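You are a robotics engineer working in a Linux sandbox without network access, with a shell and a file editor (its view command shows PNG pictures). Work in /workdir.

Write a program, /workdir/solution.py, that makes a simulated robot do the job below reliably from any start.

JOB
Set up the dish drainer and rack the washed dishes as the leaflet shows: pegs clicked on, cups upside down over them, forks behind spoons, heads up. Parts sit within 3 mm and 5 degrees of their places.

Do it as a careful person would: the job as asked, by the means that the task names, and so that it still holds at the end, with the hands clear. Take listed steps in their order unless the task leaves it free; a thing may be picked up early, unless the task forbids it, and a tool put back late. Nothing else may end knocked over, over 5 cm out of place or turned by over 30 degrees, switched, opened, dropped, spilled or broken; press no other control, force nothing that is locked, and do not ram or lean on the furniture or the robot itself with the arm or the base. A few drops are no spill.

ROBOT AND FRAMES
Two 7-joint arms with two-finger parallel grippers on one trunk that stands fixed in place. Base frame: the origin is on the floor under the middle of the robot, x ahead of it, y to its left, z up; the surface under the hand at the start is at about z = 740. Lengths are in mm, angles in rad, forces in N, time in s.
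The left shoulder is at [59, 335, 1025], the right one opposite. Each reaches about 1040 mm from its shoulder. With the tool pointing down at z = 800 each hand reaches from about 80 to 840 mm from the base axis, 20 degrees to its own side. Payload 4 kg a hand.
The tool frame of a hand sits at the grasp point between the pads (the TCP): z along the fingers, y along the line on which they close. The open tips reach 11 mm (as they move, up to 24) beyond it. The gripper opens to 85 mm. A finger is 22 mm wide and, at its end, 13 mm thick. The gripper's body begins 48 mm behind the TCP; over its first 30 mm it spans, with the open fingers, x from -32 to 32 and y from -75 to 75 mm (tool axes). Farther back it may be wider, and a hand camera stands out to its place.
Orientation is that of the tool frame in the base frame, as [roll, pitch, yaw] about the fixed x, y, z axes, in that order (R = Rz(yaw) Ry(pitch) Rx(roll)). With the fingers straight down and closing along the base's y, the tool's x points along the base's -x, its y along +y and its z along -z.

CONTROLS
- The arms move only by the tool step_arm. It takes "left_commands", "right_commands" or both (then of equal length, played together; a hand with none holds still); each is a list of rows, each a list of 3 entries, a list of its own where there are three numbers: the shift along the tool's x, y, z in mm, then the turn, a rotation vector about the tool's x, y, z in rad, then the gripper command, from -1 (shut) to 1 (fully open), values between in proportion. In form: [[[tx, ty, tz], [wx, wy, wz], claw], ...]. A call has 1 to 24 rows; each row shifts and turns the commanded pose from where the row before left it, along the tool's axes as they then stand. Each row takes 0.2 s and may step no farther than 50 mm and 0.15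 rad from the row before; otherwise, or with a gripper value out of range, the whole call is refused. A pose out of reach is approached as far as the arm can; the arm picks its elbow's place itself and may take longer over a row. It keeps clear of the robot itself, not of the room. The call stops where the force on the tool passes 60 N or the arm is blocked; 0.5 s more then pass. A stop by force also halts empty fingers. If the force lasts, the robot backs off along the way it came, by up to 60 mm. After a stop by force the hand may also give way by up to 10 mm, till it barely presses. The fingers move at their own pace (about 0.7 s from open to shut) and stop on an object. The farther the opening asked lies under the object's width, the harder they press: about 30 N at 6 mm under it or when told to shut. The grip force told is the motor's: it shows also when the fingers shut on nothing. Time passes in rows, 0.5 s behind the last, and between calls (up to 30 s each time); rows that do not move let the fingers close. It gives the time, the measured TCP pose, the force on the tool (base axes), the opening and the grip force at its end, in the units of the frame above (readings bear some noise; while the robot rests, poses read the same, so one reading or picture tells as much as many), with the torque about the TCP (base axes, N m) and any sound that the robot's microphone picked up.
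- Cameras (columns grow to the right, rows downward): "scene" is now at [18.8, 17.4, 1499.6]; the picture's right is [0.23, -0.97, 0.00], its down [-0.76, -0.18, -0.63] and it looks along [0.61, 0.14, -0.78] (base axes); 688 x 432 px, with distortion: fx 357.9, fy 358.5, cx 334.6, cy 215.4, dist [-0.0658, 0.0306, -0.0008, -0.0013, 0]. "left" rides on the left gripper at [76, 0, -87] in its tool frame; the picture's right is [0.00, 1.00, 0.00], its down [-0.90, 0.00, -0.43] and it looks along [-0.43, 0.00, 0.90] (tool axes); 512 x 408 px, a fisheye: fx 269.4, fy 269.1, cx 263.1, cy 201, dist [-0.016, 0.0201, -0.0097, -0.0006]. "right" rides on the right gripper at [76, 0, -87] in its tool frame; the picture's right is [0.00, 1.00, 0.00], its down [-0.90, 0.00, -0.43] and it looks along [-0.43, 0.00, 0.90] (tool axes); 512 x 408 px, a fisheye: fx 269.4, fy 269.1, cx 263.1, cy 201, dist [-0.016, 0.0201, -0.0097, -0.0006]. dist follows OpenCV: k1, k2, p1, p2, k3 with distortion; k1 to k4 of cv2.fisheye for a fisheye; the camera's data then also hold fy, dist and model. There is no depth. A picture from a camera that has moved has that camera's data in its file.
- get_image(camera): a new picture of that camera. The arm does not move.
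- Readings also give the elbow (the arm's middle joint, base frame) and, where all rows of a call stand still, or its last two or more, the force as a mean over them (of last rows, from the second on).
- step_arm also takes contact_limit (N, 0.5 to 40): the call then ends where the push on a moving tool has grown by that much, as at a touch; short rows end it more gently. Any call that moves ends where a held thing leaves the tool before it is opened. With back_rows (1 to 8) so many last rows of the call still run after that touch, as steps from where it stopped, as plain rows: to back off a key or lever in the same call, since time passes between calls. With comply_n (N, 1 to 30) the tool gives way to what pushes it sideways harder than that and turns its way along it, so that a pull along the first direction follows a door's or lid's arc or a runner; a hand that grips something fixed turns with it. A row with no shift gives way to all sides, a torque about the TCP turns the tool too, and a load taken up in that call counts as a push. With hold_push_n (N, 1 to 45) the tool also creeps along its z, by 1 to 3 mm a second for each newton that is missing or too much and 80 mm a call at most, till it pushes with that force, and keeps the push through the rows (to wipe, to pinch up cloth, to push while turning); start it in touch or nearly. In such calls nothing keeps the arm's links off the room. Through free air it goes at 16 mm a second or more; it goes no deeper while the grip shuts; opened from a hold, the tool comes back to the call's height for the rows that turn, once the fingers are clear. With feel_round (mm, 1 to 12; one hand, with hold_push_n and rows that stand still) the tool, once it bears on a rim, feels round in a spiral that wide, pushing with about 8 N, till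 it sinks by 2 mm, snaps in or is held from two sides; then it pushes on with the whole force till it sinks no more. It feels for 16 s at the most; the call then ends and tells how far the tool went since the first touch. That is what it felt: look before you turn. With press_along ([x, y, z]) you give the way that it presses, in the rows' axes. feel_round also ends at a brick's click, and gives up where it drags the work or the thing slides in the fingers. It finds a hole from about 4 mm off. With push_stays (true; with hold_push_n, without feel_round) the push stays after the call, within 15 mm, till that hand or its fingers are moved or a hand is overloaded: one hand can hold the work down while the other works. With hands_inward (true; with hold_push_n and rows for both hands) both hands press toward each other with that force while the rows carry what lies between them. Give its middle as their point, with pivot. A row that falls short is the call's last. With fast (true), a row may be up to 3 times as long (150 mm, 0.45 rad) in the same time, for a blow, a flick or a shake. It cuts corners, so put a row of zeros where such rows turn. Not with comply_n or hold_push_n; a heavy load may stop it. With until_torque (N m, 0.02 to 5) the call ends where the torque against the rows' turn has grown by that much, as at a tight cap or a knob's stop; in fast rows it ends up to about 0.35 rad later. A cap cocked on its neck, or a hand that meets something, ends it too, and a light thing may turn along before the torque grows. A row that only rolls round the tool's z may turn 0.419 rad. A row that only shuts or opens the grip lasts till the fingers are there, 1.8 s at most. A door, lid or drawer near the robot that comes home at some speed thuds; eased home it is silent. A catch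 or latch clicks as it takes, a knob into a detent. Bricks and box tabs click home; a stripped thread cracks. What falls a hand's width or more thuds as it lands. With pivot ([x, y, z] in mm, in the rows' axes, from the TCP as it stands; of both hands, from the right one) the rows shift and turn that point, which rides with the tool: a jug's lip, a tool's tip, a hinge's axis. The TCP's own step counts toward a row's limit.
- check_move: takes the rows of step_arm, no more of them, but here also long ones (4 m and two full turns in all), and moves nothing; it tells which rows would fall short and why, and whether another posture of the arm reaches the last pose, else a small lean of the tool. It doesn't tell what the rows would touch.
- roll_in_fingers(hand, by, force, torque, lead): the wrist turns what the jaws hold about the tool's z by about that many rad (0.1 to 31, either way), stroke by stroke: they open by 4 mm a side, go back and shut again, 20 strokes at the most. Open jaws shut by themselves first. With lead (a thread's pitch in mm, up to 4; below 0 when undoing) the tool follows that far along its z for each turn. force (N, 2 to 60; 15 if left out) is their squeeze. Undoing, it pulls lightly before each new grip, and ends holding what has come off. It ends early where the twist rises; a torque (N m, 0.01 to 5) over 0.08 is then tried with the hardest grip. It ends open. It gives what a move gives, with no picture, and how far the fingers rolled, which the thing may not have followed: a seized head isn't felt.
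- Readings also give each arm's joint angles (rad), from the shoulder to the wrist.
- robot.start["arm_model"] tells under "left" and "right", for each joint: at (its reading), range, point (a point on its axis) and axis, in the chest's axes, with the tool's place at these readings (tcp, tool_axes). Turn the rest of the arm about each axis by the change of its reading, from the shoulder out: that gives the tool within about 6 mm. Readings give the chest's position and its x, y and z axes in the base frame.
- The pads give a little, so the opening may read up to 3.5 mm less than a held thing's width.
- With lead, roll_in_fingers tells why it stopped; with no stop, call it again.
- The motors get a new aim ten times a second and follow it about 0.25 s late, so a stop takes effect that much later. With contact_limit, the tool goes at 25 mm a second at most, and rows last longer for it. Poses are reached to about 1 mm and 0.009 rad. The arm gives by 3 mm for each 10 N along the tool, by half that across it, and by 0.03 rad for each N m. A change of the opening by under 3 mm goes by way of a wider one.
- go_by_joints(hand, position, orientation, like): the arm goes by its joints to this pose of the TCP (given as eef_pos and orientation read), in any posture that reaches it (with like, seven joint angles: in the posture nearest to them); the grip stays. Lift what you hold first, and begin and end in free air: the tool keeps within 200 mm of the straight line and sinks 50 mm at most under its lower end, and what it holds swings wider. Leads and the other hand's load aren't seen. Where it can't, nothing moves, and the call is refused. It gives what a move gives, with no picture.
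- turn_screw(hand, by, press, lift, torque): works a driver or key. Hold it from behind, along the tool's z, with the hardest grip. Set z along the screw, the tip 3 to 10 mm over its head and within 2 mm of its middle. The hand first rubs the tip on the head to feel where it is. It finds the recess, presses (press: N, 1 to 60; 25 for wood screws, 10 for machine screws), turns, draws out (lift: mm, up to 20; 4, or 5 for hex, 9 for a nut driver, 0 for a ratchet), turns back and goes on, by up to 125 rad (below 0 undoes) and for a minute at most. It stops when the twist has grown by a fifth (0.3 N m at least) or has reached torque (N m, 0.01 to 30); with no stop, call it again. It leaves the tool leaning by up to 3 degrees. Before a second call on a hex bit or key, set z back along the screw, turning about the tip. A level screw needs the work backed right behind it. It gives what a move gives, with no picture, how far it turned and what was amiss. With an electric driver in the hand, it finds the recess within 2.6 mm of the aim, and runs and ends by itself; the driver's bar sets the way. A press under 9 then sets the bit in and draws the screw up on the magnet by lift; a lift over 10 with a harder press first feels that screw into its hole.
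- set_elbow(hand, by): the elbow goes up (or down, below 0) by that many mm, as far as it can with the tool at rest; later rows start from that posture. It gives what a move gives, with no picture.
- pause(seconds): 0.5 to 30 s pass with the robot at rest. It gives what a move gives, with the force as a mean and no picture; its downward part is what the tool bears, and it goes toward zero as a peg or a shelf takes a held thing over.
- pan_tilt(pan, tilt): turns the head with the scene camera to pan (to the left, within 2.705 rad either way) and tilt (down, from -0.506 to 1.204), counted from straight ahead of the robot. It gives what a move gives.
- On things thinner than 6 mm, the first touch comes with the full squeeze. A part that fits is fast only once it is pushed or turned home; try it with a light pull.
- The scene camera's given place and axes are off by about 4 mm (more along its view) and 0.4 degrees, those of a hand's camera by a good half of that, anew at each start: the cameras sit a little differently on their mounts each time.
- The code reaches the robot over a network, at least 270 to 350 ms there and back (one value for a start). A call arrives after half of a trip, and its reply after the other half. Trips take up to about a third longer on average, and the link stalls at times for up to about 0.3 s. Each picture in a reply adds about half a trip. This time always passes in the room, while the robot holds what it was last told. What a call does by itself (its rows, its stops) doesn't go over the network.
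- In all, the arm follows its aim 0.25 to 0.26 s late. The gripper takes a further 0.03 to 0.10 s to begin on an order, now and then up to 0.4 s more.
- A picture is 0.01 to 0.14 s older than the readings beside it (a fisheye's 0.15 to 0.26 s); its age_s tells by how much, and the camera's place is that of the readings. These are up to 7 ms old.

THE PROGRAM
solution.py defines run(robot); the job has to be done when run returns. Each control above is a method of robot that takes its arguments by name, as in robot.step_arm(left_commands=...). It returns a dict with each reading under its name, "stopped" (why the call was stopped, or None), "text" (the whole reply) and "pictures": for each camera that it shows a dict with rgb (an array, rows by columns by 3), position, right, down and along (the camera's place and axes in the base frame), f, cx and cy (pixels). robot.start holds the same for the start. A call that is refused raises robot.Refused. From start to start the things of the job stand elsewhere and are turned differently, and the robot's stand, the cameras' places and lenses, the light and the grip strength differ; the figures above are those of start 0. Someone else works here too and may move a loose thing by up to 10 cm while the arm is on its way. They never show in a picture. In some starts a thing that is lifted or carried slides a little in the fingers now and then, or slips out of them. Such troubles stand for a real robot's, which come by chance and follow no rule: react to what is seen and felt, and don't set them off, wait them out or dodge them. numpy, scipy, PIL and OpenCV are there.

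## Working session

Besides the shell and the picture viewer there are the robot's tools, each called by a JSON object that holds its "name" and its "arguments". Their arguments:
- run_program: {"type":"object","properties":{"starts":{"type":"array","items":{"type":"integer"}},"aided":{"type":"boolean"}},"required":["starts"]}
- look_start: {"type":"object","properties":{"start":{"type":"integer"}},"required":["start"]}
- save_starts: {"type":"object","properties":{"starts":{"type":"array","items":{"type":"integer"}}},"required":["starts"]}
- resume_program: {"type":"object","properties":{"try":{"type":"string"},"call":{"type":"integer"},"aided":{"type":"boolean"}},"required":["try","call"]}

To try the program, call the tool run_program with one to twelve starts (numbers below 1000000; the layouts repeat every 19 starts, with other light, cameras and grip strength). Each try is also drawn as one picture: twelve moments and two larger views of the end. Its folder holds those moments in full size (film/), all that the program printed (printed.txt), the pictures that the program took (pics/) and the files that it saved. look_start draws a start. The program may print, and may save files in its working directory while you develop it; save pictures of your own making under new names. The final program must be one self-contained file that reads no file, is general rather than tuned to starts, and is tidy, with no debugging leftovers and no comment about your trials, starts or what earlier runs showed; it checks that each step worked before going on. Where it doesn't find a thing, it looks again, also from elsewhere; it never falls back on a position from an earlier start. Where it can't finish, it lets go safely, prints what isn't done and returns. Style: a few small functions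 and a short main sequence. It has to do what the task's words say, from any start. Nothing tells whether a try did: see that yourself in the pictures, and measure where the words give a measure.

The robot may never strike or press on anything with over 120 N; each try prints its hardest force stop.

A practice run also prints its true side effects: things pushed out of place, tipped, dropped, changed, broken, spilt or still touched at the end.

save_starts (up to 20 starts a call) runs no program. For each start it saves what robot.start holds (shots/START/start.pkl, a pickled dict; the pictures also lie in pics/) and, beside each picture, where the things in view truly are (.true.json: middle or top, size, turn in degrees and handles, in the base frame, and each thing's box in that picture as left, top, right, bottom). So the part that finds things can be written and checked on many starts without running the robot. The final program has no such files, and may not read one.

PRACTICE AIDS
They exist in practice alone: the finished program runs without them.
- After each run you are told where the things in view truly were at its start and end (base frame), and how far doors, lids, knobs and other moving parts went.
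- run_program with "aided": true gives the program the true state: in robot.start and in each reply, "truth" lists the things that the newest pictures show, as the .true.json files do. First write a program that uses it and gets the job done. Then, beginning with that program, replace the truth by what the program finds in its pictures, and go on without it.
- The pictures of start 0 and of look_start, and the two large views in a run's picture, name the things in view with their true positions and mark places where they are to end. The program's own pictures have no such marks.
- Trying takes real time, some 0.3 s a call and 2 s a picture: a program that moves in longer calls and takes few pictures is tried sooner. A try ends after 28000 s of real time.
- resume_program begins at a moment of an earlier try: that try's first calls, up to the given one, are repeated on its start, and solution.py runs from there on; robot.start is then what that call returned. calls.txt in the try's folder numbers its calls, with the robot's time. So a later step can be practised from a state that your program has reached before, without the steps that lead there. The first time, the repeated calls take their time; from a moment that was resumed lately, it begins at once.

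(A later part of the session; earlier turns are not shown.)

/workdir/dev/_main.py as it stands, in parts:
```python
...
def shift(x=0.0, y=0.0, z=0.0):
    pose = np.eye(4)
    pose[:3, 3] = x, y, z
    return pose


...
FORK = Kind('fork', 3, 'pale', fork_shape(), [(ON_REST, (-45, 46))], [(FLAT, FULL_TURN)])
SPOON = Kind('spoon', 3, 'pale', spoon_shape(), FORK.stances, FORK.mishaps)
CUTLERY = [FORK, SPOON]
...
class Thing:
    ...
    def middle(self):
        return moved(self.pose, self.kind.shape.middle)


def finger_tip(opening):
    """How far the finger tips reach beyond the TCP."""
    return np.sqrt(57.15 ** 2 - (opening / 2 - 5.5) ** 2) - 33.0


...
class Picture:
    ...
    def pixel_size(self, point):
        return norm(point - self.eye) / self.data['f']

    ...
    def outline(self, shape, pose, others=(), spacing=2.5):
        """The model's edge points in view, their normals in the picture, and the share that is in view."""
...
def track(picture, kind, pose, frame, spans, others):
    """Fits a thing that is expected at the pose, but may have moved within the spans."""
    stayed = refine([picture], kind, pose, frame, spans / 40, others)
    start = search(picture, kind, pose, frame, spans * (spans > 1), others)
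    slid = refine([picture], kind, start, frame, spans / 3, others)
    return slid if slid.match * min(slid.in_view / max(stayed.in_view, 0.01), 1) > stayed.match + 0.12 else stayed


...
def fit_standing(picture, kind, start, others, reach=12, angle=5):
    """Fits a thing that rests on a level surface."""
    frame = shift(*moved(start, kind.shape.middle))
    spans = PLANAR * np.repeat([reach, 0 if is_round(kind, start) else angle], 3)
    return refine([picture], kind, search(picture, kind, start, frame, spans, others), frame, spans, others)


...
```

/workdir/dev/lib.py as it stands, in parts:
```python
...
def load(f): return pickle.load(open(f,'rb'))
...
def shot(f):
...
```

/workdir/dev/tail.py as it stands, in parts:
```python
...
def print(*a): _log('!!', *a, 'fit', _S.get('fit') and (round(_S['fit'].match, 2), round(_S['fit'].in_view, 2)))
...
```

```bash
cd /workdir && cat src/c_vision.py
```

```text
# ---------------------------------------------------------------- seeing

PLANAR = np.array([1, 1, 0, 0, 0, 1])
CUBE = 4.0
WORK_AREA = np.mgrid[150:1101:20, -700:801:20, 740:741].reshape(3, -1).T.astype(float)


def sample(image, pixels):
    pixels = np.asarray(pixels, np.float32)
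    return cv2.remap(image, pixels[..., 0], pixels[..., 1], cv2.INTER_LINEAR, borderMode=cv2.BORDER_REPLICATE)


def camera_pose(data):
    return np.r_[np.transpose([data['right'], data['down'], data['along'], data['position']]), [[0, 0, 0, 1]]]


class Picture:
    """A camera's picture with its pose; hand is the (shape, pose) of the gripper that blocks its view."""

    def __init__(self, data, pose, hand=None):
        self.data, self.pose, self.hand = data, pose, hand
        self.size = np.array(data['rgb'].shape[1::-1])
        rgb = cv2.GaussianBlur(data['rgb'].astype(np.float32), (0, 0), 0.7) + 4
        red, green, blue = rgb.transpose(2, 0, 1)
        light = rgb.mean(2)
        warm, yellow = np.log(red / blue), np.log(green / np.sqrt(red * blue))
        wood = self.wood_colour(np.dstack([warm, yellow, light]))
        self.cool, self.yellow, self.light = wood[0] - warm, yellow - wood[1], light / wood[2]
        self.level = cv2.GaussianBlur(light, (0, 0), 3) + 20
        whiteness = np.maximum(np.minimum(red, blue), 0.65 * wood[2])
        self.channels = np.dstack([light, light * self.cool, light * self.yellow.clip(-0.01), whiteness])

    def wood_colour(self, colours):
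        pixels = self.project(WORK_AREA[(np.abs(WORK_AREA[:, :2] - (620, 50)) < (300, 480)).all(1)])
        seen = sample(colours, pixels[self.inside(pixels)][None])[0] if self.inside(pixels).any() else colours[0]
        wood = seen[(seen[:, 0] > 0.4) & (seen[:, 2] > 40)]
        return np.median(wood, axis=0) if len(wood) > 15 else np.array([0.58, 0.05, 110])

    @property
    def eye(self):
        return self.pose[:3, 3]

    def project(self, points, pose=None):
        x, y, z = np.moveaxis(moved(inv(self.pose if pose is None else pose), points), -1, 0)
        k = self.data['dist']
        if self.data['model'] == 'fisheye':
            radius = np.hypot(x, y) + 1e-9
            angle = np.arctan2(radius, z)
            scale = angle * np.polyval([k[3], k[2], k[1], k[0], 1], np.minimum(angle * angle, 1.7)) / radius
            u, v = x * scale, y * scale
        else:
            x, y = x / np.maximum(z, 1), y / np.maximum(z, 1)
            square = np.minimum(x * x + y * y, 2.5)
            scale = np.polyval([k[4], k[1], k[0], 1], square)
            u = x * scale + 2 * k[2] * x * y + k[3] * (square + 2 * x * x)
            v = y * scale + 2 * k[3] * x * y + k[2] * (square + 2 * y * y)
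        return np.stack([u * self.data['f'] + self.data['cx'], v * self.data['fy'] + self.data['cy']], -1)

    def point_at(self, pixel, near):
        """The point at the height of near that shows at the pixel."""
        point = np.array(near, float)
        for _ in range(3):
            at, *steps = self.project(point + [[0, 0, 0], [1, 0, 0], [0, 1, 0]])
            point[:2] += np.linalg.lstsq((steps - at).T, pixel - at, rcond=None)[0]
        return point

    def inside(self, pixels, border=4):
        within = ((pixels > border) & (pixels < self.size - 1 - border)).all(-1)
        if self.data['model'] == 'fisheye':
            within &= norm(pixels - (self.data['cx'], self.data['cy']), axis=-1) < 0.98 * self.data['f']
        return within

    def pixel_size(self, point):
        return norm(point - self.eye) / self.data['f']

    def colour_map(self, colour):
        """How well each pixel, from 0 to 1, has the colour of a kind of thing."""
        if colour == 'beech':
            return ramp(self.yellow, 0.006, 0.022)
        foreign = ramp(self.cool, 0.12, 0.3)
        grey = ramp(self.cool, 0.6, 0.65) * ramp(-self.light, -1.6, -1.35)
        return {'foreign': foreign,
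                'grey': grey * ramp(-self.cool, -0.9, -0.8) * ramp(self.light, 0.3, 0.5),
                'pale': foreign * (1 - grey) * ramp(self.light, 0.4, 0.6) * ramp(-self.cool, -0.9, -0.75),
                'white': foreign * ramp(self.light, 1.0, 1.4),
                'blue': np.maximum(ramp(self.cool, 0.75, 0.9), 0.8 * foreign * ramp(-self.light, -1.0, -0.8))
                * ramp(self.light, 0.25, 0.4)}[colour]

    @functools.lru_cache(maxsize=4)
    def contrast(self, colour):
        """The channels in which the edges of a thing of that colour stand out."""
        return self.channels * np.float32({'beech': [1, 0.7, 9, 0], 'white': [0, 0, 0, 1.3]}.get(colour, [0.7, 1, 0, 0]))

    @functools.lru_cache(maxsize=4)
    def gradients(self, colour):
        smooth = cv2.GaussianBlur(self.contrast(colour), (0, 0), 1.2)
        dy, dx = (part / self.level[..., None] for part in np.gradient(smooth, axis=(0, 1)))
        return np.dstack([(dx * dx).sum(2), 2 * (dx * dy).sum(2), (dy * dy).sum(2)])

    def edginess(self, points, normals, colour):
        """For each row of points: how well they lie on edges that run across the normals."""
        tensor, (nx, ny) = sample(self.gradients(colour), self.project(points)), normals.T
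        slope = np.sqrt((tensor * np.c_[nx * nx, nx * ny, ny * ny]).sum(2).clip(0))
        return (slope / (slope + 0.06)).mean(1)

    def silhouette(self, shape, pose):
        mask = np.zeros(self.size[::-1], np.uint8)
        corners = moved(pose, shape.corners)
        pixels = np.c_[self.project(corners).clip(-2000, 2000) * 16, (corners - self.eye) @ self.pose[:3, 2]].astype(np.int32)
        for solid in np.split(pixels, np.cumsum([len(solid) for solid in shape.solids])[:-1]):
            if solid[:, 2].min() > 0:
                cv2.fillConvexPoly(mask, cv2.convexHull(solid[:, :2].copy()), 1, shift=4)
        return mask

    def outline(self, shape, pose, others=(), spacing=2.5):
        """The model's edge points in view, their normals in the picture, and the share that is in view."""
        size = self.pixel_size(moved(pose, shape.middle))
        points, directions = shape.edges(moved(inv(pose), self.eye), spacing * size)
        if shape is CUP.shape and pose[2, 2] > 0.9:  # its lower wall mirrors the table and has no edge
            points, directions = points[points[:, 2] > 40], directions[points[:, 2] > 40]
        points, directions = moved(pose, points), directions @ pose[:3, :3].T
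        pixels = self.project(points)
        shown = self.inside(pixels)
        for other, where in [(thing.kind.shape, thing.pose) for thing in others]:
            towards, to_other = moved(pose, shape.middle) - self.eye, moved(where, other.middle) - self.eye
            nearest = towards * np.clip(to_other @ towards / (towards @ towards), 0, 1)
            if norm(to_other - nearest) < other.radius + shape.radius:
                shown &= ~other.hides(moved(inv(where), points), moved(inv(where), self.eye), -0.4)
        if self.hand:
            shown &= ~self.hand[0].hides(moved(inv(self.hand[1]), points), moved(inv(self.hand[1]), self.eye), 1.5)
        tangents = self.project(points + directions) - pixels
        shown &= norm(tangents, axis=1) * size > 0.2
        normals = tangents[:, ::-1] * (1, -1) / (norm(tangents, axis=1, keepdims=True) + 1e-9)
        return points[shown], normals[shown], shown.mean() if len(shown) else 0.0

    def nearest_edges(self, pixels, normals, colour, reach):
        """How far along its normal each pixel lies from an edge, and how distinct that edge is."""
        steps = np.arange(-reach - 1, reach + 1.1, 0.5)
        profile = sample(self.contrast(colour), pixels[:, None] + steps[:, None] * normals[:, None])
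        slope = norm(profile[:, 2:] - profile[:, :-2], axis=2) / sample(self.level, pixels[:, None])
        left, centre, right = slope[:, :-2], slope[:, 1:-1], slope[:, 2:]
        merit = np.sqrt(centre) * ((centre >= left) & (centre >= right)) * np.exp(-(steps[2:-2] / reach) ** 2)
        best = np.arange(len(pixels)), merit.argmax(1)
        fine = 0.25 * (left - right)[best] / np.minimum((left + right - 2 * centre)[best], -1e-6)
        return steps[2:-2][best[1]] + fine.clip(-0.5, 0.5), ramp(centre[best], 0.025, 0.07) * (merit[best] > 0)


@dataclass
class Fit:
    pose: np.ndarray
    match: float
    in_view: float


def nudged(pose, frame, vector):
    return frame @ twist(vector) @ inv(frame) @ pose


def search(picture, kind, start, frame, spans, others):
    """The pose on a grid around start (spans along and about the frame's axes) that lies best on edges."""
    points, normals, _ = picture.outline(kind.shape, start, others, 4)
    if len(points) < 8:
        return start
    keep = np.linspace(0, len(points) - 1, min(len(points), 140)).astype(int)
    local = moved(inv(frame), points[keep])
    step = 1.6 * picture.pixel_size(points.mean(0))
    steps = np.r_[[step] * 3, [np.degrees(step / norm(local, axis=1).mean())] * 3]
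    axes = [np.linspace(-span, span, 2 * int(min(span / size + 0.6, 14)) + 1) if span > size / 2 else [0.0]
            for span, size in zip(spans, steps)]
    offsets = np.array(list(itertools.product(*axes[:3])))
    best = -1, None
    for angles in itertools.product(*axes[3:]):
        places = moved(frame, moved(turn(*angles), local) + offsets[:, None])
        distance = norm(np.c_[offsets, np.tile(angles, (len(offsets), 1))] / np.maximum(spans, 1e-6), axis=1)
        scores = picture.edginess(places, normals[keep], kind.colour) - 0.015 * distance ** 2
        if scores.max() > best[0]:
            best = scores.max(), np.r_[offsets[scores.argmax()], angles]
    return nudged(start, frame, best[1])


def edge_misses(picture, kind, points, normals, frame, reach):
    """The points' distances from edges, how distinct these are, and how the distances change as the frame moves."""
    pixels = picture.project(points)
    rates = [((picture.project(moved(nudged(np.eye(4), frame, 0.1 * axis), points)) - pixels) * normals).sum(1) * 10
             for axis in np.eye(6)]
    return *picture.nearest_edges(pixels, normals, kind.colour, reach), np.transpose(rates)


def refine(pictures, kind, pose, frame, slack, others):
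    """Pulls the model onto the nearest edges; slack tells how freely it moves in each of the frame's axes."""
    total, stiffness = np.zeros(6), 1 / np.maximum(slack, 1e-4) ** 2
    for reach in (4, 3, 2, 2, 1.5, 1.5):
        outlines = [picture.outline(kind.shape, pose, others) for picture in pictures]
        misses = [edge_misses(picture, kind, points, normals, frame, reach)
                  for picture, (points, normals, _) in zip(pictures, outlines) if len(points) >= 8]
        if not misses:
            return Fit(pose, 0.0, 0.0)
        offsets, strength, rates = map(np.concatenate, zip(*misses))
        step = np.zeros(6)
        for _ in range(4):
            weights = min(1, 20 * len(misses) / len(rates)) * strength / (1 + ((offsets - rates @ step) / (0.3 * reach)) ** 2)
            step = np.linalg.solve(rates.T * weights @ rates + np.diag(stiffness),
                                   rates.T * weights @ offsets - stiffness * total)
        total += step
        pose = nudged(pose, frame, step)
    match = (strength * ramp(-np.abs(offsets), -1.5, -0.8)).mean()
    return Fit(pose, match, np.mean([in_view for _, _, in_view in outlines]))


def track(picture, kind, pose, frame, spans, others):
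    """Fits a thing that is expected at the pose, but may have moved within the spans."""
    stayed = refine([picture], kind, pose, frame, spans / 40, others)
    start = search(picture, kind, pose, frame, spans * (spans > 1), others)
    slid = refine([picture], kind, start, frame, spans / 3, others)
    return slid if slid.match * min(slid.in_view / max(stayed.in_view, 0.01), 1) > stayed.match + 0.12 else stayed


def is_round(kind, pose):
    return kind in TURNED and abs(pose[2, 2]) > 0.95


def fit_standing(picture, kind, start, others, reach=12, angle=5):
    """Fits a thing that rests on a level surface."""
    frame = shift(*moved(start, kind.shape.middle))
    spans = PLANAR * np.repeat([reach, 0 if is_round(kind, start) else angle], 3)
    return refine([picture], kind, search(picture, kind, start, frame, spans, others), frame, spans, others)


def best_reading(picture, kind, pose, others, reach, angle):
    """The best fit, and its kind, for a standing thing. From afar a fork looks like a spoon, and a cup alike both ways up."""
    readings = [(other, pose) for other in CUTLERY] if kind in CUTLERY else [(kind, pose)]
    if kind is CUP and is_round(kind, pose):
        readings.append((kind, pose @ CUP_OVER))
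    fits = [(fit_standing(picture, kind, pose, others, reach, angle), kind) for kind, pose in readings]
    return max(fits, key=lambda item: item[0].match)


def blobs(picture, kind, stances, wanted, unwanted):
    """Poses at which the kind's silhouette covers wanted pixels, with few unwanted ones round it."""
    found = []
    for (stance, headings), (x, y) in itertools.product(stances, WORK_AREA[(WORK_AREA[:, :2] % 120 < 20).all(1), :2]):
        middle = moved(stance, kind.shape.middle)
        centre = np.array([x, y, TABLE]) + middle
        half = int(min(80 / picture.pixel_size(centre), 150))
        u, v = picture.project(centre).round().astype(int)
        window = wanted[max(v - half, 0):max(v + half, 0), max(u - half, 0):max(u + half, 0)]
        if window.sum() * picture.pixel_size(centre) ** 2 < 0.3 * kind.shape.radius ** 2:
            continue
        for yaw in np.arange(*headings, np.clip(900 // kind.shape.radius, 6, 20)):
            pose = shift(*centre) @ turn(z=yaw) @ shift(*-middle) @ stance
            scores = cover_scores(picture.silhouette(kind.shape, pose), wanted, unwanted, half)
            peaks = (scores > 0.3) & (scores == cv2.dilate(scores, np.ones((5, 5))))
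            found += [(scores[row, column], pose, centre, (column - half, row - half))
                      for row, column in zip(*np.nonzero(peaks))]
    for _, pose, centre, offset in sorted(found, key=lambda item: -item[0]):
        yield shift(*(picture.point_at(picture.project(centre) + offset, centre) - centre)) @ pose


def cover_scores(mask, wanted, unwanted, half=0):
    """How well the mask covers a blob, for all shifts by up to half pixels."""
    around = cv2.dilate(mask, np.ones((7, 7), np.uint8))
    u, v, width, height = cv2.boundingRect(around)
    if mask.sum() < 12:
        return np.zeros((2 * half + 1, 2 * half + 1), np.float32)
    scores = 0
    for image, kernel, sign in ((wanted, mask, 1), (unwanted, around - mask, -1)):
        kernel = kernel[v:v + height, u:u + width].astype(np.float32)
        patch = cv2.getRectSubPix(image, (width + 2 * half, height + 2 * half), (u + (width - 1) / 2, v + (height - 1) / 2))
        scores = scores + sign * cv2.matchTemplate(patch, kernel / max(kernel.sum(), 1), cv2.TM_CCORR)
    return scores


def overlap(first, second):
    points = moved(inv(first.pose) @ second.pose, second.kind.shape.skin)
    return first.kind.shape.distance(points) < -3.5 and not (first.kind is HOLDER and second.kind in CUTLERY)


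def missing(group, things):
    return sum(kind.count for kind in group) - sum(thing.kind in group for thing in things)


def find_things(picture, kinds, things, mishaps=False):
    """Adds to things those of the kinds that are missing from it and show in the picture."""
    for group in kinds:
        colour = group[0].colour
        wanted = picture.colour_map(colour)
        unwanted = picture.colour_map(colour if colour == 'beech' else 'foreign')

        def explain(thing):
            unexplained = 1 - cv2.dilate(picture.silhouette(thing.kind.shape, thing.pose), np.ones((3, 3)))
            unwanted[:] *= unexplained
            if thing.kind is not DRAINER:
                wanted[:] *= unexplained
            elif colour == 'blue':
                wanted[:] *= np.maximum(unexplained, picture.cool > 0.8)

        if not missing(group, things):
            continue
        for thing in things:
            explain(thing)
        lead, tried = group[0], []
        for pose in blobs(picture, lead, lead.stances + lead.mishaps * mishaps, wanted, unwanted):
            if not missing(group, things) or len(tried) > 12 * len(group):
                break
            if any(gap(pose, old)[0] < 12 and gap(pose, old)[1] < 20 for old in tried):
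                continue
            if cover_scores(picture.silhouette(lead.shape, pose), wanted, unwanted).item() < 0.3:
                continue
            tried.append(pose)
            fit, kind = best_reading(picture, lead, pose, things, 8, 6)
            thing = Thing(kind, fit.pose)
            if fit.match > 0.5 and fit.in_view > 0.4 and not any(overlap(old, thing) for old in things):
                things.append(thing)
                explain(thing)


def coloured_space(pictures, kind, things, origin):
    """For a block of cubes over the table: how well each shows the kind's colour in all pictures.
    Known things, and patches too broad for the kind, count neither for nor against it."""
    points = np.moveaxis(np.mgrid[:100, :100, :40], 0, -1) * CUBE + origin
    space = np.ones(points.shape[:3])
    bodies = [(thing.kind.shape, thing.pose) for thing in things
              if thing.kind is not DRAINER and (thing.kind is not REST or kind is RACK)]
    for picture in pictures:
        image = picture.colour_map(kind.colour)
        breadth = int((np.median(kind.shape.high - kind.shape.low) + 20) * 1.3 / picture.pixel_size(points[50, 50, 0]))
        unknown = cv2.morphologyEx(np.uint8(image > 0.4), cv2.MORPH_OPEN, np.ones((breadth | 1, breadth | 1)))
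        for shape, pose in bodies + [picture.hand]:
            unknown |= picture.silhouette(shape, pose)
        image[cv2.dilate(unknown, np.ones((3, 3))) > 0] = 0.3
        pixels = picture.project(points).reshape(100, -1, 2)
        shown = np.where(picture.inside(pixels), sample(cv2.GaussianBlur(image, (0, 0), 1.2), pixels), 0.3)
        space *= 0.1 + 0.9 * shown.reshape(space.shape)
    return space ** (1.5 / len(pictures))


def climb(poses, points, score, sizes):
    """Moves each pose at random, by steps of the given sizes, wherever that raises the score of its points."""
    random, middle = np.random.default_rng(0), points.mean(0)
    radius, best = norm(points - middle, axis=1).mean(), np.full(len(poses), -np.inf)
    for size in np.r_[0, sizes]:
        trials, steps = poses.copy(), size * random.normal(size=(2, len(poses), 3))
        trials[:, :3, :3] = Rotation.from_rotvec(steps[0] / radius).as_matrix() @ poses[:, :3, :3]
        trials[:, :3, 3] += (poses - trials)[:, :3, :3] @ middle + steps[1]
        scores = score(points @ trials[:, :3, :3].transpose(0, 2, 1) + trials[:, None, :3, 3])
        poses, best = np.where((scores > best)[:, None, None], trials, poses), np.maximum(scores, best)
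    return poses[np.argsort(-best)]


def random_turns(kind, count, random):
    """Rotations for a thing that has fallen: most of them near a stance, with any heading, the others any way."""
    stances = random.choice([stance[:3, :3] for stance, _ in kind.stances + kind.mishaps], count)
    tilts = random.normal(size=(count, 3)) * random.choice([0.1, 0.25, 2], (count, 1))
    return spin(2, random.uniform(0, 2 * np.pi, count)) @ Rotation.from_rotvec(tilts).as_matrix() @ stances


def rough_poses(pictures, kind, point, things):
    """Different poses round the point in which the kind just fills a space that has its colour."""
    origin, shape = np.array([point[0] - 50 * CUBE, point[1] - 50 * CUBE, TABLE]), kind.shape
    space, random = coloured_space(pictures, kind, things, origin), np.random.default_rng(0)
    floored, around = np.pad(space, [(0, 0), (0, 0), (1, 0)]), random.uniform(shape.low - 9, shape.high + 9, (9000, 3))
    points = np.r_[random.choice(shape.skin, 100), random.choice(around[np.abs(shape.distances(around) - 7) < 2], 100)]
    weights = np.repeat([0.01, -0.008], 100)

    def filling(places):
        index = ((places - origin) / CUBE + (0.5, 0.5, 1.5)).astype(int).clip(0, np.array(floored.shape) - 1)
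        hover = np.abs(places[:, :100, 2].min(1) - TABLE)
        return floored[index[..., 0], index[..., 1], index[..., 2]] @ weights - 0.002 * hover

    odds = (space - gaussian_filter(space, shape.radius / 3 / CUBE, mode='nearest')).clip(0) ** 3
    odds = (odds * np.exp(-np.arange(40) * CUBE / shape.radius)).ravel() + 1e-9
    seeds = origin + CUBE * np.transpose(np.unravel_index(random.choice(space.size, 15000, p=odds / odds.sum()), space.shape))
    poses = np.tile(np.eye(4), (len(seeds), 1, 1))
    poses[:, :3, :3] = random_turns(kind, len(seeds), random)
    poses[:, :3, 3] = seeds - np.einsum('nij,nj->ni', poses[:, :3, :3], random.choice(shape.skin, len(seeds)))
    poses = climb(climb(poses, points, filling, [])[:400], points, filling, np.geomspace(shape.radius / 8, 0.7, 200))
    found, ends = [], np.outer([shape.low[2], shape.high[2]], (0, 0, 1))
    for pose in poses:
        if not any(norm(moved(pose, ends) - moved(old, ends), axis=1).max() < 8 + shape.radius / 10 and
                   (kind in TURNED + CUTLERY or abs(pose[:3, 1] @ old[:3, 1]) > 0.9) for old in found):
            found.append(pose)
            yield pose


def settled(kind, pose, leeway=2):
    """The pose rolled level (or on edge) about the thing's own axis, and put exactly into a stance that it is nearly in."""
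    if kind in TURNED or kind in CUTLERY and abs(pose[2, 2]) < 0.8:
        roll = np.degrees(np.arctan2(-pose[2, 1], -pose[2, 0]))
        pose = pose @ turn(z=roll + 90 * (kind in CUTLERY and abs(roll % 180 - 90) < 20))
    elif kind is HOLDER and pose[2, 0] > 0.7:
        pose = pose @ turn(z=180)
    middle = shift(*kind.shape.middle)
    for stance, _ in kind.stances + kind.mishaps:
        guess = turn(z=heading(pose) - heading(stance)) @ stance
        guess = shift(*(pose @ middle - guess @ middle)[:2, 3], TABLE) @ guess
        distance, angle = gap(guess @ middle, pose @ middle)
        if distance < leeway and angle < 2 * leeway:
            return guess
    return pose


def fit_freely(pictures, kind, pose, others):
    """Fits a thing in all its six freedoms to pictures from several sides."""
    pose = settled(kind, pose)
    views = [(picture, *picture.outline(kind.shape, pose, others, 7)[:2]) for picture in pictures]
    views = [view for view in views if len(view[1]) > 4]

    def edginess(places):
        parts = np.split(places, np.cumsum([len(points) for _, points, _ in views]), axis=1)
        return sum(picture.edginess(part, normals, kind.colour) for (picture, _, normals), part in zip(views, parts))

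    if len(views) < 2:
        return Fit(pose, 0.0, 0.0)
    points = moved(inv(pose), np.concatenate([points for _, points, _ in views]))
    pose = settled(kind, climb(np.tile(pose, (30, 1, 1)), points, edginess, np.geomspace(3, 0.5, 40))[0])
    return refine(pictures, kind, pose, shift(*moved(pose, kind.shape.middle)), np.full(6, 10), others)


def variants(kind, pose):
    """Poses that a fit may be a misreading of: in a stance near it, end for end, rolled over or slid along."""
    middle = shift(*kind.shape.middle)
    changes = [turn(x=180), shift(z=8), shift(z=-8)] + [turn(z=90)] * (kind in CUTLERY)
    return [settled(kind, pose, 10)] + [pose @ middle @ change @ inv(middle) for change in changes]


def find_fallen(pictures, kinds, point, things):
    """The thing of one of the kinds that rests round the point in whatever way, or None."""
    poses, found = itertools.islice(rough_poses(pictures, kinds[0], point, things), 10), []
    for count in (2, 1, 0):
        for pose, kind in itertools.product(poses, kinds):
            fit = fit_freely(pictures, kind, pose, things)
            if fit.in_view > 0.3 and -4.5 < clearance([(kind.shape, settled(kind, fit.pose))], things) < 5:
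                unlikely = kind is HOLDER and fit.pose[2, 2] < -0.9
                found.append((fit.match * fit.in_view ** 0.3 - 0.15 * unlikely, fit, kind))
        found.sort(key=lambda item: -item[0])
        poses = [pose for _, fit, kind in found[:count] for pose in variants(kind, fit.pose)]
    return next((Thing(kind, settled(kind, fit.pose), grain=1.0, fallen=True) for _, fit, kind in found if fit.match > 0.6), None)


def find_leaflet(picture, drainer):
    """The leaflet stands behind the drainer."""
    start = shift(*drainer.pose[:3, 3]) @ shift(210, 40)
    start = search(picture, LEAFLET, start, start, PLANAR * np.repeat([95, 18], 3), [])
    return fit_standing(picture, LEAFLET, start, [], 12, 3)


def stud_spot(picture, point):
    """The middle of the bright stud top that shows near the point, or None."""
    pixel, half = picture.project(point), int(9 / picture.pixel_size(point)) + 2
    for _ in range(2):
        if not picture.inside(pixel, half + 1):
            return None
        u, v = np.mgrid[-half:half + 1, -half:half + 1] + pixel.round().astype(int)[:, None, None]
        patch = picture.data['rgb'][v, u].mean(2)
        floor = np.median(patch)
        if patch.max() < 1.35 * floor:
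            return None
        weights = ramp((patch - floor) / (patch.max() - floor), 0.5, 0.8)
        pixel = np.array([np.average(u, weights=weights), np.average(v, weights=weights)])
    return pixel if patch.min() > 0.45 * floor else None


def stud_spots(picture, drainer):
    """Pairs of a stud's top in the drainer's frame and its pixel."""
    pose = fit_standing(picture, DRAINER, drainer.pose, [], 25, 3).pose
    tops = [np.array([x, y, STUD_TOP]) for x, y in STUDS]
    spots = [(top, stud_spot(picture, moved(pose, top))) for top in tops]
    return [(top, pixel) for top, pixel in spots if pixel is not None]
```

View /workdir/out/a.png

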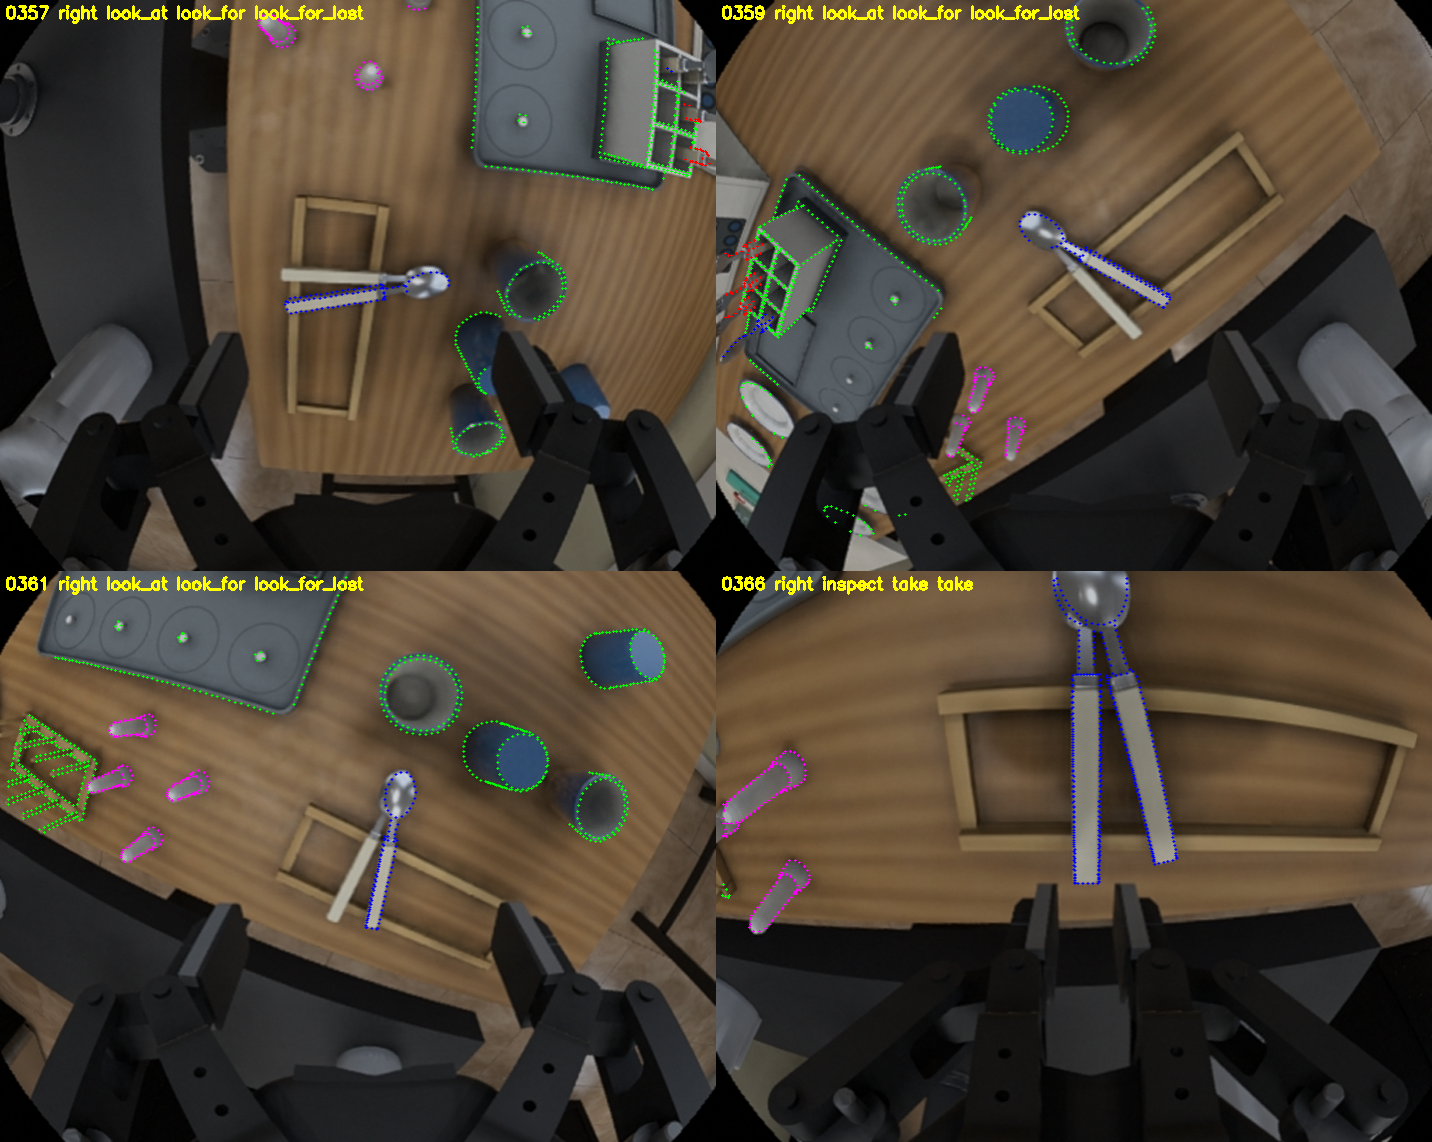

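```bash
cd /workdir && cat > /tmp/t9.py <<'E'
import sys; sys.path.insert(0,'/workdir/dev')
from lib import *
def diffs(f):
    p=shot(f); out=[]
    for t in p.things:
        if t.kind in CUTLERY and not t.placed and t is not p.load and p.pixel_size(t.middle)<2:
            o=[x for x in p.things if x is not t]
            v=p.outline(t.kind.shape,t.pose,o)[2]
            if v<0.55: continue
            a,b=(fit_standing(p,k,t.pose,o,14,8) for k in (t.kind,FORK if t.kind is SPOON else SPOON))
            out.append(f'{t.kind.name[0]}{t.middle[1]:.0f}:g{p.pixel_size(t.middle):.1f} v{v:.2f} m{a.match:.2f} d{a.match-b.match:+.2f}')
    if out: print(f[5:16],f[-8:-4],p.rec['where'][0][:7],' | '.join(out),flush=True)
for run,calls in (('033_start36',(346,348,364,366,382,397,375,377,379)),('033_start31',(161,164,168,170,122,124,126,128,131))):
    for c in calls: diffs(f'runs/{run}/p{c:04d}.pkl')
for run in ('030_start22','030_start9'):
    for f in sorted(glob.glob(f'runs/{run}/p0*.pkl')):
        d=load(f)
        if d['side']!='scene' and d['where'][0] in ('inspect','look_at'): diffs(f)
E
python /tmp/t9.py
```

```text
033_start36 0346 inspect s-211:g0.7 v0.87 m0.84 d+0.04 | s-193:g0.7 v0.86 m0.92 d+0.00
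033_start36 0348 inspect s-211:g0.6 v0.85 m0.81 d+0.01 | s-193:g0.6 v0.86 m0.90 d-0.00
033_start36 0364 inspect s-211:g0.7 v0.87 m0.83 d+0.01 | s-193:g0.7 v0.86 m0.90 d+0.01
033_start36 0366 inspect s-211:g0.6 v0.86 m0.81 d+0.00 | s-193:g0.6 v0.86 m0.91 d-0.00
033_start36 0382 inspect s-211:g0.7 v0.87 m0.85 d+0.03 | s-193:g0.7 v0.83 m0.92 d-0.01
033_start36 0397 inspect s-211:g0.7 v0.87 m0.83 d+0.02 | s-193:g0.7 v0.86 m0.92 d-0.00
033_start36 0375 look_at s-211:g1.3 v1.00 m0.70 d+0.01
033_start36 0377 look_at s-210:g1.2 v1.00 m0.71 d+0.08
033_start36 0379 look_at s-212:g1.3 v1.00 m0.91 d+0.06
033_start31 0161 look_at s-251:g1.4 v0.96 m0.77 d+0.02 | s-276:g1.5 v1.00 m0.71 d+0.06
033_start31 0164 look_at s-251:g1.5 v0.79 m0.89 d+0.00 | s-275:g1.6 v0.68 m0.89 d+0.00 | f-176:g1.5 v0.86 m0.77 d+0.00
033_start31 0168 inspect f-335:g1.0 v0.74 m0.92 d+0.11 | s-419:g1.2 v0.93 m0.91 d+0.01 | f-397:g1.2 v1.00 m0.84 d-0.01 | f-175:g0.8 v1.00 m0.90 d+0.11
033_start31 0170 inspect f-335:g0.9 v0.65 m0.83 d+0.10 | f-397:g1.1 v0.64 m0.91 d+0.00 | f-176:g0.6 v1.00 m0.88 d+0.12
033_start31 0124 look_at f-210:g1.2 v1.00 m0.79 d+0.07 | f-335:g1.4 v1.00 m0.72 d+0.01 | s-419:g1.6 v0.94 m0.78 d-0.02 | s-252:g1.2 v1.00 m0.69 d+0.08 | f-397:g1.5 v1.00 m0.75 d+0.02
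033_start31 0126 look_at f-210:g1.4 v1.00 m0.71 d+0.03 | f-335:g1.2 v1.00 m0.87 d+0.12 | s-419:g1.2 v0.93 m0.91 d+0.06 | s-252:g1.3 v1.00 m0.59 d-0.03 | f-397:g1.2 v0.94 m0.98 d+0.05
033_start31 0128 look_at f-210:g1.3 v1.00 m0.92 d+0.08 | f-335:g1.3 v1.00 m0.86 d+0.07 | s-419:g1.4 v0.72 m0.64 d+0.03 | f-251:g1.3 v1.00 m0.89 d-0.01 | f-397:g1.4 v1.00 m0.72 d+0.03
030_start22 0034 look_at s-183:g1.9 v1.00 m0.81 d-0.02 | s-142:g1.8 v1.00 m0.84 d+0.00
030_start22 0037 look_at f-183:g1.4 v0.55 m0.77 d-0.02 | s-143:g1.4 v0.72 m0.82 d-0.13
030_start22 0039 look_at s-306:g1.1 v0.97 m0.82 d-0.10 | s-184:g1.1 v0.97 m0.82 d+0.10 | f-142:g1.2 v0.95 m0.73 d+0.05 | s-226:g1.1 v0.97 m0.90 d+0.08 | s-347:g1.2 v1.00 m0.71 d+0.10 | f-265:g1.1 v0.97 m0.99 d+0.12
030_start22 0118 look_at f-143:g2.0 v1.00 m0.75 d-0.03
030_start22 0156 inspect s-184:g1.2 v0.66 m0.74 d+0.00 | f-143:g1.0 v1.00 m0.80 d+0.06
030_start22 0158 inspect f-143:g1.0 v0.85 m0.68 d+0.01
030_start22 0191 inspect s-184:g1.0 v0.99 m0.75 d+0.06 | f-143:g0.9 v0.86 m0.81 d+0.08 | s-225:g1.1 v1.00 m0.81 d+0.05 | f-267:g1.2 v0.76 m0.78 d+0.00
030_start22 0193 inspect s-183:g0.9 v0.97 m0.71 d+0.05 | f-141:g0.8 v0.74 m0.72 d+0.07 | s-225:g1.0 v0.90 m0.76 d+0.01
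030_start22 0226 inspect s-183:g1.0 v0.82 m0.75 d+0.00 | f-141:g0.9 v0.95 m0.73 d+0.02
030_start22 0228 inspect f-141:g0.9 v0.88 m0.69 d+0.00
030_start22 0377 inspect f-308:g0.8 v0.72 m0.71 d+0.14 | s-183:g0.8 v0.99 m0.80 d+0.06 | f-141:g0.9 v0.96 m0.81 d+0.06 | s-225:g0.8 v0.71 m0.71 d+0.16 | s-349:g0.8 v0.98 m0.76 d+0.05 | f-267:g0.8 v1.00 m0.90 d+0.11
030_start22 0379 inspect s-185:g0.7 v0.64 m0.77 d+0.08 | f-143:g0.8 v0.71 m0.73 d+0.10 | s-349:g0.7 v0.63 m0.71 d+0.07 | f-267:g0.7 v1.00 m0.89 d+0.14
030_start22 0405 inspect f-308:g1.0 v1.00 m0.83 d+0.08 | s-185:g0.8 v0.70 m0.66 d+0.16 | f-144:g0.8 v1.00 m0.93 d+0.11 | s-226:g0.8 v0.97 m0.74 d+0.08 | s-350:g1.1 v0.99 m0.86 d+0.04
030_start22 0407 inspect f-308:g0.9 v0.99 m0.76 d+0.05 | f-142:g0.7 v1.00 m0.89 d+0.12 | s-225:g0.7 v0.64 m0.73 d+0.07 | s-350:g1.0 v0.84 m0.79 d+0.00
030_start22 0435 inspect f-307:g0.8 v1.00 m0.89 d+0.10 | s-183:g0.9 v1.00 m0.80 d+0.07 | s-225:g0.8 v1.00 m0.80 d+0.06 | s-350:g0.8 v0.81 m0.65 d+0.08
030_start22 0437 inspect f-307:g0.7 v1.00 m0.86 d+0.10 | s-185:g0.8 v0.80 m0.71 d+0.05 | s-226:g0.7 v0.72 m0.73 d+0.08
030_start22 0463 inspect s-185:g0.8 v1.00 m0.88 d+0.11 | s-226:g0.8 v0.72 m0.69 d+0.15 | s-349:g1.0 v1.00 m0.81 d+0.05
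030_start22 0465 inspect s-184:g0.7 v1.00 m0.89 d+0.11 | s-349:g0.9 v0.99 m0.75 d+0.03
030_start22 0491 inspect s-225:g0.8 v1.00 m0.87 d+0.07 | s-349:g0.9 v1.00 m0.78 d+0.07
030_start22 0493 inspect s-226:g0.7 v1.00 m0.87 d+0.08 | s-349:g0.8 v0.73 m0.70 d+0.04
030_start22 0521 inspect s-349:g0.8 v1.00 m0.88 d+0.09
030_start22 0523 inspect s-350:g0.7 v1.00 m0.84 d+0.05
030_start9/ 0033 look_at s-191:g1.9 v0.97 m0.68 d-0.03
030_start9/ 0040 look_at f-190:g1.2 v1.00 m0.76 d+0.08 | s-316:g1.1 v0.97 m0.82 d-0.10 | f-399:g1.2 v0.62 m0.67 d-0.04 | s-274:g1.1 v0.97 m0.96 d+0.07 | f-357:g1.2 v1.00 m0.77 d+0.08 | s-233:g1.1 v0.97 m0.92 d+0.07
030_start9/ 0182 inspect f-191:g0.9 v0.62 m0.88 d+0.12
030_start9/ 0184 inspect f-191:g0.8 v0.57 m0.79 d+0.07
030_start9/ 0376 inspect f-191:g1.0 v1.00 m0.78 d+0.06 | f-317:g0.8 v0.73 m0.73 d+0.17 | s-400:g0.8 v0.72 m0.69 d+0.11 | s-275:g0.8 v1.00 m0.79 d+0.06 | f-358:g0.8 v1.00 m0.88 d+0.12 | s-233:g0.9 v1.00 m0.84 d+0.08
030_start9/ 0378 inspect f-191:g0.9 v1.00 m0.73 d+0.04 | s-276:g0.7 v0.64 m0.71 d+0.12 | f-359:g0.7 v1.00 m0.85 d+0.12 | s-234:g0.8 v0.75 m0.74 d+0.07
030_start9/ 0407 inspect f-191:g0.8 v1.00 m0.88 d+0.12 | f-317:g0.9 v1.00 m0.83 d+0.07 | s-401:g1.1 v0.95 m0.80 d+0.02 | s-275:g0.8 v1.00 m0.79 d+0.02 | s-233:g0.8 v0.81 m0.68 d+0.11
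030_start9/ 0409 inspect f-191:g0.7 v1.00 m0.87 d+0.15 | f-317:g0.8 v0.74 m0.72 d+0.05 | s-401:g1.0 v0.81 m0.81 d+0.00 | s-275:g0.7 v0.69 m0.77 d+0.15
030_start9/ 0438 inspect f-317:g0.8 v1.00 m0.89 d+0.10 | s-401:g0.8 v1.00 m0.77 d+0.04 | s-275:g0.8 v0.81 m0.66 d+0.15 | s-233:g0.8 v1.00 m0.78 d+0.04
030_start9/ 0440 inspect f-317:g0.7 v1.00 m0.85 d+0.10 | s-400:g0.7 v0.66 m0.71 d+0.07 | s-233:g0.7 v0.66 m0.75 d+0.16
030_start9/ 0467 inspect s-400:g0.9 v1.00 m0.78 d+0.07 | s-275:g0.8 v1.00 m0.87 d+0.08 | s-233:g0.8 v0.81 m0.68 d+0.12
030_start9/ 0469 inspect s-400:g0.8 v0.77 m0.73 d+0.06 | s-275:g0.7 v1.00 m0.85 d+0.13
030_start9/ 0499 inspect s-400:g1.0 v1.00 m0.79 d+0.06 | s-234:g0.8 v1.00 m0.85 d+0.09
030_start9/ 0501 inspect s-400:g0.9 v0.96 m0.83 d+0.05 | s-233:g0.7 v1.00 m0.85 d+0.12
030_start9/ 0528 inspect s-400:g0.8 v1.00 m0.85 d+0.08
030_start9/ 0530 inspect s-401:g0.7 v1.00 m0.83 d+0.09
```

```bash
cd /workdir && cat > /tmp/t10.py <<'E'
import sys; sys.path.insert(0,'/workdir/dev')
from lib import *
for run in ('030_start22','030_start9','030_start16','033_start31','033_start36','033_start27','033_start32'):
    out=[]
    for f in sorted(glob.glob(f'runs/{run}/p0*.pkl')):
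        d=load(f)
        if d['side']!='scene' and d['where'][0] in ('take','put','set_down'):
            p=shot(f); t=p.load
            if t and t.kind in CUTLERY:
                o=[x for x in p.things if x is not t]; pads=d['tool']@shift(z=finger_tip(11.4)-5)
                a,b=(track(p,k,t.pose,pads,np.array([9,.5,9,.5,12,.5]),o) for k in (t.kind,FORK if t.kind is SPOON else SPOON))
                out.append(f"{f[-7:-4]}{d['where'][0][0]}{t.kind.name[0]} {a.match:.2f}{a.match-b.match:+.2f}")
    print(run,' | '.join(out),flush=True)
E
python /tmp/t10.py
```

```text
030_start22 385tf 0.64-0.00 | 389pf 0.65+0.02 | 413tf 0.78+0.20 | 417pf 0.73+0.18 | 443tf 0.74+0.11 | 447pf 0.61+0.06 | 471ts 0.84+0.15 | 475ps 0.79+0.15 | 499ts 0.81+0.11 | 503ps 0.81+0.13 | 530ts 0.76+0.21 | 534ps 0.70+0.17
030_start9 385tf 0.82+0.14 | 389pf 0.77+0.14 | 416tf 0.76+0.05 | 420pf 0.59+0.01 | 447tf 0.77+0.12 | 451pf 0.77+0.21 | 477ts 0.81+0.15 | 481ps 0.85+0.18 | 508ts 0.89+0.24 | 512ps 0.76+0.19 | 538ts 0.82+0.24 | 542ps 0.77+0.21
030_start16 390tf 0.83+0.20 | 394pf 0.82+0.11 | 400pf 0.83+0.16 | 428tf 0.90+0.24 | 432pf 0.76+0.11 | 460tf 0.77+0.19 | 464pf 0.73+0.05 | 490ts 0.84+0.22 | 494ps 0.69+0.20 | 519ts 0.79+0.22 | 523ps 0.66+0.04 | 549ts 0.58+0.05 | 553ps 0.79+0.13
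033_start31 078tf 0.86+0.15 | 111ts 0.92+0.22 | 144tf 0.78+0.08 | 179tf 0.76+0.19 | 304ts 0.62+0.06 | 307ss 0.68+0.10 | 309ss 0.80+0.23 | 338ts 0.93+0.24 | 343ps 0.77+0.19 | 369ts 0.82+0.14 | 374ps 0.73+0.14 | 415tf 0.76+0.00 | 419sf 0.89+0.02 | 421sf 0.91+0.01 | 453ts 0.84+0.14 | 457ps 0.74+0.12
033_start36 080tf 0.92+0.31 | 110ts 0.87+0.20 | 157tf 0.74+0.06 | 186tf 0.19+0.17 | 216tf 0.92+0.22 | 220pf 0.76+0.17 | 263tf 0.67+0.02 | 267pf 0.63+0.02 | 297tf 0.90+0.26 | 300pf 0.77+0.16 | 324ts 0.87+0.20 | 328ps 0.80+0.16
033_start27 103tf 0.87+0.17 | 132ts 0.89+0.21 | 159tf 0.64+0.06 | 193tf 0.93+0.19 | 198pf 0.85+0.19 | 225tf 0.77+0.16 | 229pf 0.80+0.17 | 278tf 0.88+0.21 | 282pf 0.78+0.18 | 312ts 0.78+0.11 | 345ts 0.89+0.32 | 349ps 0.77+0.15 | 377ts 0.88+0.18 | 381ps 0.83+0.17 | 411ts 0.78+0.14 | 415ps 0.73+0.19
033_start32 100tf 0.70+0.13 | 137ts 0.70+0.05 | 178tf 0.62+0.17 | 206tf 0.60-0.02 | 209pf 0.47-0.02 | 235tf 0.59-0.02 | 239pf 0.42-0.02 | 281tf 0.73+0.17 | 285pf 0.54+0.06 | 312ts 0.70+0.07 | 316ps 0.61+0.26 | 341ts 0.63+0.24 | 343ss 0.68+0.14 | 345ss 0.67+0.14 | 374ts 0.73+0.09 | 378ps 0.67+0.14 | 402ts 0.72+0.09 | 406ps 0.58+0.14
```

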